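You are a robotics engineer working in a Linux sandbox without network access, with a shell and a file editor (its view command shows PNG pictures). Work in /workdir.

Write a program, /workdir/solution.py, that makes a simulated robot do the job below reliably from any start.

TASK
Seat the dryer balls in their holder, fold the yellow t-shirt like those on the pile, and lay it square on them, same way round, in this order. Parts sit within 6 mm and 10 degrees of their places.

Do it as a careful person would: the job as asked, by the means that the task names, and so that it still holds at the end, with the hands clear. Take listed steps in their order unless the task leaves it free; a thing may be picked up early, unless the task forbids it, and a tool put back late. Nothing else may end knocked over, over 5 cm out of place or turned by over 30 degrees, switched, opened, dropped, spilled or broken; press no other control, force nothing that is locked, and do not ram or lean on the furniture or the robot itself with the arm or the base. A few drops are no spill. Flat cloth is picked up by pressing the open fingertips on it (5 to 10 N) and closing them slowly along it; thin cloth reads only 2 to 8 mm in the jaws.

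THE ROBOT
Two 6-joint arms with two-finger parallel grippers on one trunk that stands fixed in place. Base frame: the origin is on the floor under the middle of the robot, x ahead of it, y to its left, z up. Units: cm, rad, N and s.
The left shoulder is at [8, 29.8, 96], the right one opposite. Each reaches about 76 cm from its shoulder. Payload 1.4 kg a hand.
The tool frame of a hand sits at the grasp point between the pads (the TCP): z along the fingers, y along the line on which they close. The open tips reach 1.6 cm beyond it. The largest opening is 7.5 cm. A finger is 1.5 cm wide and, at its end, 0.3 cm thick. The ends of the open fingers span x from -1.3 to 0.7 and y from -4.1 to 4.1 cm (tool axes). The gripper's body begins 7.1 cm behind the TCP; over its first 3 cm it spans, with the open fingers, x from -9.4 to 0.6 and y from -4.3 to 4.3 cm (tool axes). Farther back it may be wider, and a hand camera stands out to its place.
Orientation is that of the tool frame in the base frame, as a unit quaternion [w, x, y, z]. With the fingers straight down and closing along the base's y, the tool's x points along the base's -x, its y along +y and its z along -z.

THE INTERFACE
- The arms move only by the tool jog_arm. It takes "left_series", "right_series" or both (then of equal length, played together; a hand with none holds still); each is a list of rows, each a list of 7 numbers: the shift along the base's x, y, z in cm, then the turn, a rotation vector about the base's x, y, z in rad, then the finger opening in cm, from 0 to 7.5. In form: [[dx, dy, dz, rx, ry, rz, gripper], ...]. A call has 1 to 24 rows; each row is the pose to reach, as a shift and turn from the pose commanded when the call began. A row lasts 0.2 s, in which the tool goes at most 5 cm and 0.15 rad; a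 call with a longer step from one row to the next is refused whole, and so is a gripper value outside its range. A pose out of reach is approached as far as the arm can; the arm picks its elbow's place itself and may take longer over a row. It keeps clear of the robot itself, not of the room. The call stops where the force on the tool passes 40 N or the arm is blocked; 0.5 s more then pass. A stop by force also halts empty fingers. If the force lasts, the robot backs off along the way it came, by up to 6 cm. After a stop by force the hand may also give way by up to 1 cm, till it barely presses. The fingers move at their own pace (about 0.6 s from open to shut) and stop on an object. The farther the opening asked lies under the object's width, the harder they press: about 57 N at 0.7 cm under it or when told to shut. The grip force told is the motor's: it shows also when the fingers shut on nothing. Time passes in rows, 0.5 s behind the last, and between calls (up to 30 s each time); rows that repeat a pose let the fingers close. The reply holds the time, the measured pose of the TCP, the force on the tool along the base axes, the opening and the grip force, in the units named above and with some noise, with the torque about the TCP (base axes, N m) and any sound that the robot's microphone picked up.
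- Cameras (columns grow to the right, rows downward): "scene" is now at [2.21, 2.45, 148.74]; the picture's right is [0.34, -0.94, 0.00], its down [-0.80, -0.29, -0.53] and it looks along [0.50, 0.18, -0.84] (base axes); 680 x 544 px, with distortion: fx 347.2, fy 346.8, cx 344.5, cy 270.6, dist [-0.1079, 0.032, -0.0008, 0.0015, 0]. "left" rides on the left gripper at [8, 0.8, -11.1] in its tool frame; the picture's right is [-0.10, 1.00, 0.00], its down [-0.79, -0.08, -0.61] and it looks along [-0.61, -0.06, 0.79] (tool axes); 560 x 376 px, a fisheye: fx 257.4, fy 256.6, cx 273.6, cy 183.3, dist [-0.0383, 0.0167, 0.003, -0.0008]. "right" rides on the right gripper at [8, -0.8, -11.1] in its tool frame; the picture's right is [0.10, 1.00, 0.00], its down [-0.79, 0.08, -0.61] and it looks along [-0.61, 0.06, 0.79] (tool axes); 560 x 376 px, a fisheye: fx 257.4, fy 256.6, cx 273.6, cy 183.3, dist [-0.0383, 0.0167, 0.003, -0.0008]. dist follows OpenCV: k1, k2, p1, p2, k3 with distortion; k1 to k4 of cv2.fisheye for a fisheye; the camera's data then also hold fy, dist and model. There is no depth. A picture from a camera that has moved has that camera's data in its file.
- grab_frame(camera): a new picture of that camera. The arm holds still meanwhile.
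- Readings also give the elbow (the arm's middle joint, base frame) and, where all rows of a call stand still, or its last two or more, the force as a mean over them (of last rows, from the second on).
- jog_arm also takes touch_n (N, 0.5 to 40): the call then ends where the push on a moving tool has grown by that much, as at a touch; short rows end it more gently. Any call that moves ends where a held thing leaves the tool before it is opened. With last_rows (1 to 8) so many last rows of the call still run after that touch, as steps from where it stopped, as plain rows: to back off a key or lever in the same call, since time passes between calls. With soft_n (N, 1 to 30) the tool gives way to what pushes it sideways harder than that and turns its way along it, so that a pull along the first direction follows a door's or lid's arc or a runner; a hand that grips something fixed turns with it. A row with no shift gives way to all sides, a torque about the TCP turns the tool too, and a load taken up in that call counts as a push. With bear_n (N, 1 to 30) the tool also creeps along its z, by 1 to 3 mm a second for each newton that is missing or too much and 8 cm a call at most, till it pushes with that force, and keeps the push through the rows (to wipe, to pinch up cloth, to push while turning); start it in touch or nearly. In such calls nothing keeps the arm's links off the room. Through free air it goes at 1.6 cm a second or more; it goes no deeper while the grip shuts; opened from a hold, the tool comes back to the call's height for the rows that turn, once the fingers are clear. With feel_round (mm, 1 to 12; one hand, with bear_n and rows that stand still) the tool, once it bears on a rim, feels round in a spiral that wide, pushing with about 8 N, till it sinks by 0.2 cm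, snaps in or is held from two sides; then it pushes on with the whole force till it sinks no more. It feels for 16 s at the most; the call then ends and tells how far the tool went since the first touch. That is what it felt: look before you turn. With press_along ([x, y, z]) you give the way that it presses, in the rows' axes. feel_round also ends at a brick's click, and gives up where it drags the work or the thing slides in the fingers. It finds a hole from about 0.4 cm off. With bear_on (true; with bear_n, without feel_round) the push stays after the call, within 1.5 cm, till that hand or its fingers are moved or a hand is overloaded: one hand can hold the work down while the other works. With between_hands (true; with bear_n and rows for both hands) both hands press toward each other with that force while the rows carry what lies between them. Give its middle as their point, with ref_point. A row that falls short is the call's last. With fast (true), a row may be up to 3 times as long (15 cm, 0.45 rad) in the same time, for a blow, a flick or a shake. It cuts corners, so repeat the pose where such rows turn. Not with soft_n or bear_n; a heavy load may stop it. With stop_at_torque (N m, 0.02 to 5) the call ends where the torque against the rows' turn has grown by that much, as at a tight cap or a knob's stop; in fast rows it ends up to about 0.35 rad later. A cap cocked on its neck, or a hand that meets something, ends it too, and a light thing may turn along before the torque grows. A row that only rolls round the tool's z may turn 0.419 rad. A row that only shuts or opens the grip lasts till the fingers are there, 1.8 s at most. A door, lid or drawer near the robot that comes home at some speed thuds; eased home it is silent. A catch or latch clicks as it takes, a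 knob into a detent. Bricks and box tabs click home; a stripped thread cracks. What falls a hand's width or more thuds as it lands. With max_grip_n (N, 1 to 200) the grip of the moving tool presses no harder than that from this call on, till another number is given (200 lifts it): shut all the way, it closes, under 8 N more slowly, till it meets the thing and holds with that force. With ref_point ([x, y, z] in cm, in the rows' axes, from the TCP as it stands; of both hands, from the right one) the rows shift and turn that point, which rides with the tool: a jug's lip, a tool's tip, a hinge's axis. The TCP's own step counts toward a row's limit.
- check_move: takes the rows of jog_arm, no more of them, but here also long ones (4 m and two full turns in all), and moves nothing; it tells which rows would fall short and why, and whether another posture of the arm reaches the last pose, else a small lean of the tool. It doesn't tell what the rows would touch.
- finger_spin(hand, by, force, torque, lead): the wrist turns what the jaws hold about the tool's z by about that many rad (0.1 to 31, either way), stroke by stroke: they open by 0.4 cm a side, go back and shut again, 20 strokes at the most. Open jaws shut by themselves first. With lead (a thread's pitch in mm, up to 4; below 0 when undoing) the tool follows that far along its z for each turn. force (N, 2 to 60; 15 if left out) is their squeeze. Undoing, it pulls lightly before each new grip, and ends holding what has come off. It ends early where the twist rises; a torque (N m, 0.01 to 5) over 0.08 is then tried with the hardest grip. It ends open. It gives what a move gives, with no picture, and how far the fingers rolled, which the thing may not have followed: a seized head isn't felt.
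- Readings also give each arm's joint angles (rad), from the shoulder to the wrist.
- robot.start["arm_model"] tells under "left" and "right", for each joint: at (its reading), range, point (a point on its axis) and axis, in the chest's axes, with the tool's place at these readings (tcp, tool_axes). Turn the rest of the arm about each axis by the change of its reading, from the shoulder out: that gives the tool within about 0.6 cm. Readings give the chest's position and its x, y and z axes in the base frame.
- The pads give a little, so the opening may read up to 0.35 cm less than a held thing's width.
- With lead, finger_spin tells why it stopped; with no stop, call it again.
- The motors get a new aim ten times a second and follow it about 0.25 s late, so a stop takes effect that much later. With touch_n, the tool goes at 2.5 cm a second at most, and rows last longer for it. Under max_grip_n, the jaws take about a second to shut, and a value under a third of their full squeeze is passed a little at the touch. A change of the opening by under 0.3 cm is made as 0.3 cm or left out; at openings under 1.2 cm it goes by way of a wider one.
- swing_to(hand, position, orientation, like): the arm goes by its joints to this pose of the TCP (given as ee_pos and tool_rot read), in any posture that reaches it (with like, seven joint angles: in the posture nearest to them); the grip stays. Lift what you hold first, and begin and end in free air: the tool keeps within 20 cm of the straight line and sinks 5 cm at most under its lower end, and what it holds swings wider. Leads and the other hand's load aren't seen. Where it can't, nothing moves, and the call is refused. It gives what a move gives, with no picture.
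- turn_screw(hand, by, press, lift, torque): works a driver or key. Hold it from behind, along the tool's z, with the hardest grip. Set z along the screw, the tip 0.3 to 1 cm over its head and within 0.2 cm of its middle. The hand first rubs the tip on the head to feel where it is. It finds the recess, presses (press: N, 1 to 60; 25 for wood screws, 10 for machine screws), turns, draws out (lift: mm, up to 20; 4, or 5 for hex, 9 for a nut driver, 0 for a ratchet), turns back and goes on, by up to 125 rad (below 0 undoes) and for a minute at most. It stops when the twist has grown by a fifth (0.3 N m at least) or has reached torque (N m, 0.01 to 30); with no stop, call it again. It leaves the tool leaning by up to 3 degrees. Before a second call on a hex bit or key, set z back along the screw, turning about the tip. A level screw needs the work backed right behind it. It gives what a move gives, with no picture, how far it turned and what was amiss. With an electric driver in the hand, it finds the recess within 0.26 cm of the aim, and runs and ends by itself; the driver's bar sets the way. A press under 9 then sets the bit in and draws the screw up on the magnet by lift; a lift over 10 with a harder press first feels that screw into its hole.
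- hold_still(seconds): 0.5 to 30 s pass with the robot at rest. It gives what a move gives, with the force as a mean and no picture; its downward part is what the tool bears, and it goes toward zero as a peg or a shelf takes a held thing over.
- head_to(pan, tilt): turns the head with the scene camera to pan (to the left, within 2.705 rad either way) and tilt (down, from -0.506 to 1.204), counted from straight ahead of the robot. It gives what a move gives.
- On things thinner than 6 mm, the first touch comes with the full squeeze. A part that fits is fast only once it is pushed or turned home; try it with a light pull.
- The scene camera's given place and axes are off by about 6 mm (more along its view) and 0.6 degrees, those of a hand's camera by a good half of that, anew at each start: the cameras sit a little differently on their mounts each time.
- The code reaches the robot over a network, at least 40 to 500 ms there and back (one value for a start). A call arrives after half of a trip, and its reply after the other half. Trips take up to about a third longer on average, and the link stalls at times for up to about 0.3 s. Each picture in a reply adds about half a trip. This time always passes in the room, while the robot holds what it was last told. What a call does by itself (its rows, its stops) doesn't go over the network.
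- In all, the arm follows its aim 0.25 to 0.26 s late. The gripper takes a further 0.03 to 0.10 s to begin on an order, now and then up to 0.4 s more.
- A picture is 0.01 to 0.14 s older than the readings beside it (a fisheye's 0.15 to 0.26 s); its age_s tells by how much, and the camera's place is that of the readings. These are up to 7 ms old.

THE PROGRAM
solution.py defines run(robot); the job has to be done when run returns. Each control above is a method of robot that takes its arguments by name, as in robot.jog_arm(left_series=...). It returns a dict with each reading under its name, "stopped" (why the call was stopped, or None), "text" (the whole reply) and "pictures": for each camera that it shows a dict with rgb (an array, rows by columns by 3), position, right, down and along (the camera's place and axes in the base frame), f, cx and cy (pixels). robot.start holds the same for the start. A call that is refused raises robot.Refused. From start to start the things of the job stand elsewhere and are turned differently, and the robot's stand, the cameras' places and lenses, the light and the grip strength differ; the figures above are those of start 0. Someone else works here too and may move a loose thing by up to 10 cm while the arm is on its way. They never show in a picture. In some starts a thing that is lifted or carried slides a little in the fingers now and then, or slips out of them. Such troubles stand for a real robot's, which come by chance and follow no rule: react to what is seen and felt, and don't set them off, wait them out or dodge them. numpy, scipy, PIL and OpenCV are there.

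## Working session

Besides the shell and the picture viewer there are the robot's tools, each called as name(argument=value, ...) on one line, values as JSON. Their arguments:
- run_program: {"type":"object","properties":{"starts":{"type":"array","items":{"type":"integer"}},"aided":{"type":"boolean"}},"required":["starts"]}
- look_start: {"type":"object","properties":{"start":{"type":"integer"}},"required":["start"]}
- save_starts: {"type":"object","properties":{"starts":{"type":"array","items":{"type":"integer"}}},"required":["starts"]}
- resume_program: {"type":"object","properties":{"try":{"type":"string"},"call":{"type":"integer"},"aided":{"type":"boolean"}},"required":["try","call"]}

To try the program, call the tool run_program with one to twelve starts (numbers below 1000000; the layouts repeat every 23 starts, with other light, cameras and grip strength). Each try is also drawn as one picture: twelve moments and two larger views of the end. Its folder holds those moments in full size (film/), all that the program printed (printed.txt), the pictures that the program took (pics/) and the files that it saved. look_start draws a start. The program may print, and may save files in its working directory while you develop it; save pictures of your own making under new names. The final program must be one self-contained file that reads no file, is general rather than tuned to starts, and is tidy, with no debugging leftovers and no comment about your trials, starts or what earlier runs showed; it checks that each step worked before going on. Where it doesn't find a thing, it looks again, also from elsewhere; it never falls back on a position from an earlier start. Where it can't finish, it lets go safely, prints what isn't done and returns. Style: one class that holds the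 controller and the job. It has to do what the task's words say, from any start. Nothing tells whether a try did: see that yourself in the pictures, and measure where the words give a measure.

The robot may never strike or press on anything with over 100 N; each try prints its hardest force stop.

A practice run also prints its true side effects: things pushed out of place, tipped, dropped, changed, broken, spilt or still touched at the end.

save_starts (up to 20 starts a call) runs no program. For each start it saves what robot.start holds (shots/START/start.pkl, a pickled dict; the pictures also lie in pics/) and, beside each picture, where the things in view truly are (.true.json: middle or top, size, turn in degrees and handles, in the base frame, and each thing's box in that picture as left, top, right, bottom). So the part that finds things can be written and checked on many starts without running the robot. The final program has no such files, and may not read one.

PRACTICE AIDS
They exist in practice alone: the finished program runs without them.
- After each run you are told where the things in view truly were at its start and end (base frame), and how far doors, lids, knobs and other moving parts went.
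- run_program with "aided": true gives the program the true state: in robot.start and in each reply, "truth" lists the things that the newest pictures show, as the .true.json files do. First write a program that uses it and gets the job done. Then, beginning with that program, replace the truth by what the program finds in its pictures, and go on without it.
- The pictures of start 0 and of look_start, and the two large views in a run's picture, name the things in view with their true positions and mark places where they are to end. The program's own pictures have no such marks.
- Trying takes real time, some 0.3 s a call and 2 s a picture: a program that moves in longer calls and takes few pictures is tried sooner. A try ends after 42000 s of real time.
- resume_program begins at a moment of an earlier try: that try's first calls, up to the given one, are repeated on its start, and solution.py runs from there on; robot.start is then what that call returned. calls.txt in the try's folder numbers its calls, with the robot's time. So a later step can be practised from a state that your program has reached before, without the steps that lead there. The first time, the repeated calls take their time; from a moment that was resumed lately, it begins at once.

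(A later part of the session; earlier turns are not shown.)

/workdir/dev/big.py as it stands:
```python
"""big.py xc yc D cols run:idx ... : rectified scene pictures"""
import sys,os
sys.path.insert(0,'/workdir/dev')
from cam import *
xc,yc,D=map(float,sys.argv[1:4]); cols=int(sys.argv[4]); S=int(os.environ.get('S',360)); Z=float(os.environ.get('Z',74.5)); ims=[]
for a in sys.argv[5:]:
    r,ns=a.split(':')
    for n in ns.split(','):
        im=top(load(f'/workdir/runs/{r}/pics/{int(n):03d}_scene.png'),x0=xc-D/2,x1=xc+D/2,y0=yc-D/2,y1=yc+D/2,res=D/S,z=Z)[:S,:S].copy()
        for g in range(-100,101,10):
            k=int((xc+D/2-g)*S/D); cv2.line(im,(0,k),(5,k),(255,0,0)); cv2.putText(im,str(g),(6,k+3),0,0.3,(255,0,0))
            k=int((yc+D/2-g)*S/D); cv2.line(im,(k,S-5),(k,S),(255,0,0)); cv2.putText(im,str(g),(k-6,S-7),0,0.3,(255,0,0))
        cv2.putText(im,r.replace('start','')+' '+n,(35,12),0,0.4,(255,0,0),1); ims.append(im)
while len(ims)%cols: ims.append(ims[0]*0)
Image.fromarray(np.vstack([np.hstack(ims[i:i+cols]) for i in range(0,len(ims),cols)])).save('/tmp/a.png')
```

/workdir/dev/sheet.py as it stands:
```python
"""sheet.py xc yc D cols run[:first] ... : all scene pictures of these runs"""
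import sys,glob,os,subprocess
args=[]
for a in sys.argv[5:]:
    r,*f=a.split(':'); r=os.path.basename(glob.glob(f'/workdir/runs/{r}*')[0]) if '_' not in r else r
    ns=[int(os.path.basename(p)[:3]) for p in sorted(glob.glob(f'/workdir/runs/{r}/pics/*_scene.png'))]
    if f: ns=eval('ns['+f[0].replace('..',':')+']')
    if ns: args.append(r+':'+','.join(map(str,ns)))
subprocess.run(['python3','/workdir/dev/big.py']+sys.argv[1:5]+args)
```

run_program(starts=[246,237,249,232,240,233])

```text
start 246: the program ran to its end; ended at 303 s after 155 calls; force stops 0; side effects: none; picture: runs/025_start246/film.png
truly, at the start (base frame, cm): ball holder middle [49.9, 32.3, 75.0], turned 148.0 degrees; dryer ball middle [36.7, 14.5, 76.3], turned 28.0 degrees; dryer ball middle [55.5, 12.7, 76.3], turned 153.0 degrees; dryer ball middle [40.9, -21.6, 76.3], turned 107.0 degrees; yellow t-shirt middle [42.9, -7.6, 76.4], its own corners (two of the hem, then the upper outer ends) [[41.5, -5.2, 74.2], [37.8, -0.2, 74.3], [40.0, 0.4, 74.4], [47.9, -12.8, 74.1]], the middle of its top edge [45.1, 4.2, 74.2], 26% lying open
truly, at the end (base frame, cm): ball holder middle [49.9, 32.3, 75.0], turned 148.0 degrees; dryer ball middle [53.7, 38.0, 77.0], turned 78.0 degrees; dryer ball middle [49.9, 32.4, 76.9], turned -164.0 degrees; dryer ball middle [46.8, 27.1, 76.9], turned 178.0 degrees; yellow t-shirt middle [47.0, -46.3, 78.3], its own corners (two of the hem, then the upper outer ends) [[57.1, -45.0, 78.0], [50.0, -49.7, 79.4], [41.4, -52.2, 78.8], [47.5, -43.0, 78.6]], the middle of its top edge [57.8, -48.3, 78.0], 34% lying open; folded red t-shirt middle [46.5, -50.4, 77.0], turned -109.0 degrees; folded teal t-shirt middle [47.0, -50.9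, 75.0], turned -115.0 degrees
Done.

start 237: the program ran to its end; ended at 247 s after 144 calls; force stops 0; side effects: none; picture: runs/025_start237/film.png
truly, at the start (base frame, cm): ball holder middle [38.6, 32.9, 75.0], turned -94.0 degrees; dryer ball middle [36.4, 8.0, 76.3], turned 66.0 degrees; dryer ball middle [26.4, -9.2, 76.3], turned 34.0 degrees; dryer ball middle [39.4, -36.5, 76.3], turned 66.0 degrees; yellow t-shirt middle [44.9, -20.0, 76.4], its own corners (two of the hem, then the upper outer ends) [[43.3, -17.8, 74.2], [39.2, -13.1, 74.3], [41.4, -12.4, 74.4], [50.3, -24.8, 74.1]], the middle of its top edge [46.1, -8.1, 74.2], 27% lying open
truly, at the end (base frame, cm): ball holder middle [38.6, 32.9, 75.0], turned -94.0 degrees; dryer ball middle [45.3, 32.3, 76.9], turned 106.0 degrees; dryer ball middle [39.0, 32.8, 77.0], turned 102.0 degrees; dryer ball middle [32.7, 33.3, 76.9], turned -171.0 degrees; yellow t-shirt middle [42.5, 0.0, 74.7], its own corners (two of the hem, then the upper outer ends) [[61.2, 4.2, 75.1], [60.5, -3.2, 75.8], [33.0, -0.3, 75.3], [31.6, 2.7, 75.4]], the middle of its top edge [25.4, 0.5, 74.3], 62% lying open; folded red t-shirt middle [44.1, -52.0, 77.0], turned -86.0 degrees; folded teal t-shirt middle [44.8, -52.6, 75.0], turned -89.0 degrees
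Not done: fold the t-shirt, lay it on the pile; the t-shirt does not fold in half.

start 249: the program ran to its end; ended at 297 s after 151 calls; force stops 0; side effects: none; picture: runs/025_start249/film.png
truly, at the start (base frame, cm): ball holder middle [53.1, 37.9, 75.0], turned -44.0 degrees; dryer ball middle [56.9, 14.8, 76.3], turned -16.0 degrees; dryer ball middle [46.4, 11.8, 76.3], turned 180.0 degrees; dryer ball middle [41.2, -18.0, 76.3], turned 148.0 degrees; yellow t-shirt middle [53.9, -6.5, 76.4], its own corners (two of the hem, then the upper outer ends) [[52.3, -4.2, 74.2], [48.3, 0.5, 74.3], [50.5, 1.2, 74.4], [59.2, -11.4, 74.1]], the middle of its top edge [55.3, 5.4, 74.2], 26% lying open
truly, at the end (base frame, cm): ball holder middle [53.1, 37.9, 75.0], turned -44.0 degrees; dryer ball middle [53.1, 38.0, 76.9], turned 12.0 degrees; dryer ball middle [57.8, 42.3, 76.9], turned -144.0 degrees; dryer ball middle [48.8, 33.1, 76.9], turned -136.0 degrees; yellow t-shirt middle [48.8, -0.7, 74.7], its own corners (two of the hem, then the upper outer ends) [[66.4, 4.6, 75.3], [65.7, -4.1, 76.1], [38.0, -7.8, 75.4], [39.8, -1.4, 75.4]], the middle of its top edge [31.4, -2.0, 74.1], 61% lying open
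Not done: fold the t-shirt, lay it on the pile; the t-shirt does not fold in half.

start 232: the program ran to its end; ended at 358 s after 188 calls; force stops 0; side effects: none; picture: runs/025_start232/film.png
truly, at the start (base frame, cm): ball holder middle [49.6, 23.3, 75.0], turned -36.0 degrees; dryer ball middle [50.0, -5.3, 76.3], turned 62.0 degrees; dryer ball middle [37.8, 4.1, 76.3], turned 170.0 degrees; dryer ball middle [41.6, -15.1, 76.3], turned 166.0 degrees; yellow t-shirt middle [57.6, -24.0, 76.4], its own corners (two of the hem, then the upper outer ends) [[56.2, -21.6, 74.2], [52.6, -16.6, 74.3], [54.8, -16.0, 74.4], [62.5, -29.3, 74.1]], the middle of its top edge [60.0, -12.3, 74.2], 26% lying open
truly, at the end (base frame, cm): ball holder middle [49.6, 23.3, 75.0], turned -36.0 degrees; dryer ball middle [50.0, 23.1, 77.1], turned 120.0 degrees; dryer ball middle [53.7, 28.4, 77.0], turned -131.0 degrees; dryer ball middle [45.4, 17.9, 77.0], turned -113.0 degrees; yellow t-shirt middle [40.8, -7.7, 73.8], its own corners (two of the hem, then the upper outer ends) [[57.6, 0.9, 75.6], [55.9, -7.9, 76.3], [32.1, -9.9, 75.0], [30.7, -8.2, 73.5]], the middle of its top edge [31.5, -10.4, 65.5], 53% lying open
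Not done: fold the t-shirt, lay it on the pile; the t-shirt does not fold in half.

start 240: the program ran to its end; ended at 399 s after 189 calls; force stops 0; side effects: none; picture: runs/025_start240/film.png
truly, at the start (base frame, cm): ball holder middle [34.2, 61.7, 75.0], turned 10.0 degrees; dryer ball middle [46.9, 40.7, 76.3], turned 149.0 degrees; dryer ball middle [35.7, 27.8, 76.3], turned 156.0 degrees; dryer ball middle [33.1, 0.3, 76.3], turned 122.0 degrees; yellow t-shirt middle [44.5, 13.8, 76.4], its own corners (two of the hem, then the upper outer ends) [[42.3, 15.5, 74.2], [37.3, 19.1, 74.3], [39.2, 20.4, 74.4], [50.8, 10.4, 74.1]], the middle of its top edge [42.8, 25.6, 74.2], 26% lying open; folded red t-shirt middle [41.8, -24.9, 77.0], turned -106.0 degrees; folded teal t-shirt middle [41.9, -25.7, 75.0], turned -109.0 degrees
truly, at the end (base frame, cm): ball holder middle [33.8, 61.9, 75.0], turned 10.0 degrees; dryer ball middle [35.1, 55.9, 76.9], turned -160.0 degrees; dryer ball middle [33.1, 68.4, 76.9], turned -133.0 degrees; dryer ball middle [34.1, 62.1, 76.9], turned -124.0 degrees; yellow t-shirt middle [40.4, -23.6, 78.6], its own corners (two of the hem, then the upper outer ends) [[49.4, -18.1, 78.9], [44.7, -35.2, 79.6], [36.1, -29.0, 78.5], [42.5, -17.7, 78.6]], the middle of its top edge [51.8, -25.0, 78.1], 37% lying open; folded red t-shirt middle [41.4, -25.3, 77.0], turned -104.0 degrees; folded teal t-shirt middle [41.8, -25.7, 75.0], turned -109.0 degrees
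Done.

start 233: the program ran to its end; ended at 297 s after 159 calls; force stops 0; side effects: none; picture: runs/025_start233/film.png
truly, at the start (base frame, cm): ball holder middle [53.6, 25.4, 75.0], turned -124.0 degrees; dryer ball middle [59.9, 0.9, 76.3], turned -140.0 degrees; dryer ball middle [50.2, 3.8, 76.3], turned 8.0 degrees; dryer ball middle [45.0, -27.5, 76.3], turned 131.0 degrees; yellow t-shirt middle [52.9, -17.7, 76.4], its own corners (two of the hem, then the upper outer ends) [[51.9, -15.1, 74.2], [49.2, -9.5, 74.3], [51.4, -9.3, 74.4], [56.9, -23.6, 74.1]], the middle of its top edge [57.1, -6.4, 74.2], 26% lying open
truly, at the end (base frame, cm): ball holder middle [53.6, 25.1, 75.0], turned -125.0 degrees; dryer ball middle [53.9, 25.2, 77.0], turned -88.0 degrees; dryer ball middle [58.4, 21.5, 77.0], turned 33.0 degrees; dryer ball middle [48.5, 28.5, 76.9], turned -166.0 degrees; yellow t-shirt middle [47.6, -3.6, 74.7], its own corners (two of the hem, then the upper outer ends) [[65.6, 0.4, 75.4], [65.2, -6.9, 75.2], [39.1, -1.5, 75.2], [39.8, 1.0, 74.5]], the middle of its top edge [31.1, -3.7, 72.8], 61% lying open
Not done: fold the t-shirt, lay it on the pile; the t-shirt does not fold in half.
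```

```bash
cd /workdir; cat > dev/log.sh <<'E'
#!/bin/bash
# log.sh run pattern
for d in /workdir/runs/$1*; do echo "== $(basename $d)"; sed 's/np.float64//g; s/array//g; s/  */ /g' $d/log.txt | grep -E "$2" | cut -c1-${W:-170}; done
E
chmod +x dev/log.sh; dev/log.sh 025_start246 .; S=250 python3 dev/sheet.py 48 -3 70 8 025_start246:-16.. 025_start237:-16.. 025_start249:-16..
```

```text
== 025_start246
SURVEY 4.6 11 edge 27.6 holder [51.1 31.6] 57.72 0.85 pile [ 48.1 -50.3] -24.75 1.07
BALL [37.6 13.6 76.4] of 3 cups [0, 1, 2] [0.97, 0.96, 0.94] 0.48
 ball seen [-0.6 0.9 0. ] 0.91 fine [-0.8 1. 0.7]
 at ball left [36.8 14.7 75.9] want [36.7 14.6 76.1] yaw 0.0 tilt 0.0 [-1.2, 0.7, -0.1]
 holding 4.82 48.4
 holder seen [-0.1 -0.3] 2.4 0.82
 down [53.5 37.8 76.7] want [53.5 37.9 76.4] tilt 6.0 [-0.1, 0.3, 0.5] 4.82
SURVEY 22.5 62 edge 27.6 holder [51.2 31.5] 57.96 0.73 pile [ 48.1 -50.2] -24.75 1.08
BALL [56.1 11.7 76.4] of 2 cups [0, 1] [0.97, 0.94] 0.43
 ball seen [ 0.3 -0.3 0. ] 0.78 fine [-0. -0. 0.8]
 at ball left [55.5 12.6 76.3] want [55.5 12.6 76.3] yaw 0.0 tilt 15.0 [-0.1, 1.0, 1.0]
 holding 4.86 51.6
 holder seen [-0.1 0. ] 2.4 0.91
 down [50.1 32.5 76.7] want [50.2 32.5 76.4] tilt 0.0 [0.4, -0.2, 0.0] 4.86
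SURVEY 40.0 110 edge 27.6 holder [50.9 31.3] 58.63 0.62 pile [ 48.1 -50.2] -24.75 1.08
BALL [ 41.6 -22.1 76.3] of 1 cups [0] [0.97] 0.46
 ball seen [0. 0.3 0. ] 0.85 fine [0.2 0.9 0. ]
 at ball right [ 41. -20.3 75.5] want [ 40.9 -20.2 75.4] yaw 30.0 tilt 0.0 [0.1, -1.3, 0.8]
 holding 4.86 52.4
 down [35. 8.2 76.1] want [35. 7.9 75.6] tilt 3.0 [-0.1, 1.0, 3.2] 4.86
SURVEY 59.7 175 edge 27.6 holder [51. 31.6] 58.11 0.63 pile [ 48.1 -50.2] -24.75 1.07
BALL [36.4 5.4 76.4] of 1 cups [0] [0.97] 0.47
 ball seen [ 0. -0. 0.] 0.62 fine [ 0.1 -0.1 0.7]
 at ball left [35.8 6.3 76.1] want [35.6 6.3 76.1] yaw 0.0 tilt 0.0 [0.5, 0.2, 0.0]
 holding 4.88 55.6
 holder seen [-0.2 0.2] 2.0 0.64
 down [46.9 27.1 76.5] want [46.8 27.2 76.4] tilt 0.0 [-1.7, 0.2, 2.5] 4.88
SURVEY 78.2 226 edge 27.6 holder [51. 31.4] 58.66 0.61 pile [ 48.1 -50.2] -24.75 1.08
LANE -4.0 gap 2.42 hem 64.1
LOOK 80.3 232 area 294 []
 frame [52.1 -6. ] 197.0 W 21.81 L 17.54 fill 0.81
LOOK 80.3 234 area 289 []
HEAP [44.3 -8.1] turn 146.0 goal [44.1 -4. ]
LOOK 96.0 447 area 304 []
HEAP [46.4 -5.1] turn 22.0 goal [44.1 -4. ]
LAY [([47.6, 7.2]), ([ 38. , -10.5])] 9.5
 stance [(30, 0, 0), (120, 36, 36)] gap 17.87 cost 25.2
 shift left [-0.8 1. ] + [0.4 0.2] n 161 cost 0.22
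 touch left [46.9 8.1 74.2] target [46.8 8.2 73.4] goal [47.2 8.4] [-0.7, 0.5, 2.6]
 shift right [-0.7 1.9] + [ 0.8 -1.7] n 134 cost 0.58
 touch right [37.4 -8.5 75.5] target [37.3 -8.6 74.5] goal [37.3 -8.6] [-1.8, -0.9, 6.6]
 closed left 107.7 [47.5 7.8 74.2] [-0.2, 0.4, 3.4] 0.26
 closed right 107.7 [37.9 -7.9 75.4] [-0.3, -0.2, 7.2] 0.42
 carried True 114.9 [(([31.9, 6.6, 75.3]), 0.26, [1.4, -0.7, -0.4]), (([ 31.7, -11.6, 75.6]), 0.4, [-0.5, -0.6, 1.9])]
LOOK 121.8 810 area 850 []
 frame [59.8 1.4] 206.0 W 27.55 L 33.03 fill 0.99
LAY [([31.2, 6.4]), ([ 49.4, -22.2])] 19.5
 stance [(-45, 0, 0), (45, 0, 0)] gap 26.08 cost 0.0
 shift left [-0.6 1.1] + [-1.4 -0.6] n 87 cost 0.22
 touch left [30.7 7.4 74.3] target [30.6 7.5 73.4] goal [29.2 6.9] [-1.2, 0.9, 6.4]
 shift right [-0.7 1.9] + [-0.3 -1. ] n 203 cost 0.24
 touch right [ 48.7 -20.3 74.1] target [ 48.7 -20.3 73.4] goal [ 48.4 -21.3] [-2.1, -0.5, 3.1]
 closed left 131.2 [29.4 6.8 74.3] [0.5, -0.9, 6.5] 0.31
 closed right 131.2 [ 48.2 -21.3 74.1] [-0.9, 1.0, 4.2] 0.33
 carried True 137.6 [(([30.7, 14.8, 75.1]), 0.29, [1.8, -3.1, -1.4]), (([ 31.5, -21.9, 75.1]), 0.31, [1.4, 2.4, -0.8])]
LOOK 142.7 1148 area 773 []
 frame [54.4 -5. ] 183.0 W 28.59 L 24.43 fill 0.98
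LAY [([51.6, 6.8]), ([ 54.6, -17.6])] 12.49
 stance [(-75, 10, 28), (75, 10, 24)] gap 20.55 cost 14.0
 shift left [-1.4 0.7] + [-0.7 -0.4] n 155 cost 0.35
 touch left [50.2 7.5 74.6] target [50.2 7.5 73.7] goal [49.5 7.1] [1.2, 0.8, 2.9]
 shift right [-0.8 1.3] + [ 0.1 -0.1] n 239 cost 0.17
 touch right [ 53.7 -16.3 74.4] target [ 53.8 -16.3 73.7] goal [ 53.9 -16.4] [2.1, 1.0, 4.1]
 closed left 153.0 [49.2 7.2 74.5] [0.7, -0.4, 4.5] 0.4
 closed right 153.0 [ 53.8 -16.4 74.4] [-4.4, -1.0, 4.4] 0.26
 carried True 160.5 [(([60.9, 8.4, 75.3]), 0.37, [3.2, -2.4, -0.9]), (([ 62.5, -15. , 75.6]), 0.26, [0.1, -0.2, 1.5])]
LOOK 166.6 1407 area 1112 []
 frame [64.4 -3.6] 183.0 W 27.66 L 37.74 fill 1.0
SLEEVE left 29.51 17.38
 stance [(3, 0, 27)] gap 99 cost 0.0
 shift left [-1.8 0.5] + [1.4 0.6] n 181 cost 0.15
 touch left [32.1 12.7 74.2] target [32.2 12.7 73.4] goal [33.6 13.3] [-0.5, 1.3, 6.1]
 closed left 174.7 [33.6 12.8 74.2] [0.3, -0.5, 6.0] 0.33
 carried True 177.2 [(([34.1, -0. , 75.9]), 0.31, [-1.4, 1.7, -0.5])]
LOOK 182.5 1594 area 963 []
 edges [(2, (11.3), (14.1)), (6, (11.0), (13.9)), (10, (10.9), (13.7)), (18, (10.5), (13.7)), (26, (10.4), (20.2)), (31, (10.3), (20.8))] slid [ 0.1 -0.2]
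CORNER left -0.05 10.22
 stance [(-42, 36, 47)] gap 99 cost 25.2
 shift left [-1. 0.9] + [-0.3 0.2] n 151 cost 0.42
 touch left [63.3 7.3 74.9] target [62.8 7.7 73.7] goal [62.5 7.9] [-2.5, 1.1, 2.6]
 closed left 193.1 [62.5 7.6 74.7] [-2.4, 0.0, 1.8] 0.0
LOOK 199.2 1738 area 952 []
 edges [(2, (11.0), (14.0)), (6, (11.3), (14.0)), (10, (11.1), (13.6)), (18, (10.9), (13.4)), (26, (10.8), (18.9)), (31, (10.8), (20.3))] slid [-1. 0.]
CORNER left 0.74 10.21
 stance [(-42, 36, 50)] gap 99 cost 25.2
 shift left [-1. 0.9] + [ 0.9 -0.7] n 154 cost 0.39
 touch left [63.6 7.5 74.9] target [63. 7.7 73.7] goal [63.9 7. ] [1.8, -0.9, 2.4]
 closed left 209.4 [64.1 6.7 74.9] [2.1, -0.5, 2.8] 0.15
 carried True 211.7 [(([63.4, 0.6, 75.8]), 0.15, [-4.2, 4.5, 1.2])]
LOOK 217.9 1913 area 916 []
 edges [(2, (8.3), (13.9)), (6, (9.1), (14.0)), (10, (9.7), (13.4)), (18, (10.9), (12.8)), (26, (11.6), (17.5)), (31, (12.0), (19.5))] slid [-1.3 0.5]
SLEEVE right 30.81 18.47
 stance [(3, 0, 33)] gap 99 cost 0.0
 shift right [-0.8 1.3] + [ 0.2 -0.1] n 234 cost 0.17
 touch right [ 36.1 -22.5 74.2] target [ 36. -22.5 73.4] goal [ 36.2 -22.6] [-1.0, 0.7, 6.1]
 closed right 226.0 [ 36.1 -22.2 74.1] [0.5, -0.1, 6.4] 0.24
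 carried True 228.7 [(([35.3, -6.9, 75.7]), 0.24, [-3.3, -2.4, -0.3])]
LOOK 233.8 2050 area 829 []
 edges [(2, (8.5), (14.1)), (6, (9.3), (14.2)), (10, (9.7), (13.8)), (18, (10.8), (12.2)), (26, (11.2), (11.1)), (31, (11.4), (10.7))] slid [0.2 0.2]
CORNER right 2.32 13.14
 stance [(48, 36, 40)] gap 99 cost 25.2
 shift right [-0.7 1.2] + [0.7 0.6] n 86 cost 0.37
 touch right [ 64.6 -15.9 75.8] target [ 64.1 -16. 74.5] goal [ 64.8 -15.4] [0.0, -0.5, 1.9]
 closed right 242.9 [ 65. -15.2 75.8] [1.7, 0.0, 2.0] 0.22
 carried True 245.2 [(([63.1, -6.1, 75.7]), 0.22, [-1.5, -2.0, 1.2])]
LOOK 251.4 2177 area 749 []
 edges [(2, (8.6), (7.6)), (6, (9.3), (8.8)), (10, (9.7), (9.8)), (18, (10.3), (10.9)), (26, (10.7), (11.4)), (31, (10.8), (11.2))] slid [-1. 0.2]
HALF 37.89 pull 10.48 -0.15 0.04
 stance [(-80, 28, 30), (80, 28, 28)] gap 17.23 cost 4.2
 shift left [-1. 0.9] + [ 0.5 -0.8] n 269 cost 0.28
 touch left [29.9 0.7 74.5] target [29.2 1.7 73.4] goal [29.7 0.9] [-1.4, 1.1, 6.7]
 shift right no edge
 touch right [ 31.5 -11. 75.5] target [ 31. -11.3 74.2] goal [ 31. -11.3] [-3.0, -3.3, 10.3]
 closed left 262.5 [30.3 0.4 74.5] [-0.7, 1.4, 7.7] 0.2
 closed right 262.5 [ 32. -10.9 75.6] [-0.8, -1.1, 8.7] 0.22
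 carried True 267.2 [(([55.7, 2.1, 76.6]), 0.2, [-2.2, 1.4, 0.4]), (([ 55.7, -10.2, 76.7]), 0.22, [-2.2, -0.7, 0.8])]
LOOK 273.8 2396 area 385 []
 packet [49.3 -6.3] 1.0 L 19.43 W 23.32 fill 0.85
SURVEY 275.7 2402 edge 27.6 holder [50.9 31.3] 58.41 0.6 pile [ 48.1 -50.2] -24.75 1.07
 packet [49.3 -6.3] 1.0 L 19.43 W 23.32 fill 0.85
 tow bend 16.32 ok True len 64.63 max x 67.47 r 63.21
DRAG [ 42.8 -14.8] [ 38.6 -55.1] turn -25.75
 stance [(-37, 0, 0)] gap 99 cost 0.0
 shift right [-0.7 1.2] + [-0.1 0.2] n 238 cost 0.24
 touch right [ 42.3 -13.6 75. ] target [ 42.1 -13.6 73.4] goal [ 42. -13.4] [-1.4, -1.8, 7.5]
 closed right 284.7 [ 42.4 -13.1 75. ] [0.7, -0.1, 4.1] 0.66
 watch [1.8 2.4] 9.0 0.66 back [0.9 0.5]
 carried True 296.6 [(([ 38. , -55.2, 79.9]), 0.42, [2.3, -0.9, 0.8])]
LOOK 302.3 2768 area 401 []
 packet [ 48.3 -47.4] -14.75 L 20.21 W 23.82 fill 0.83
RESULT [-0.9 2.6] 10.0 20.21 23.82
```

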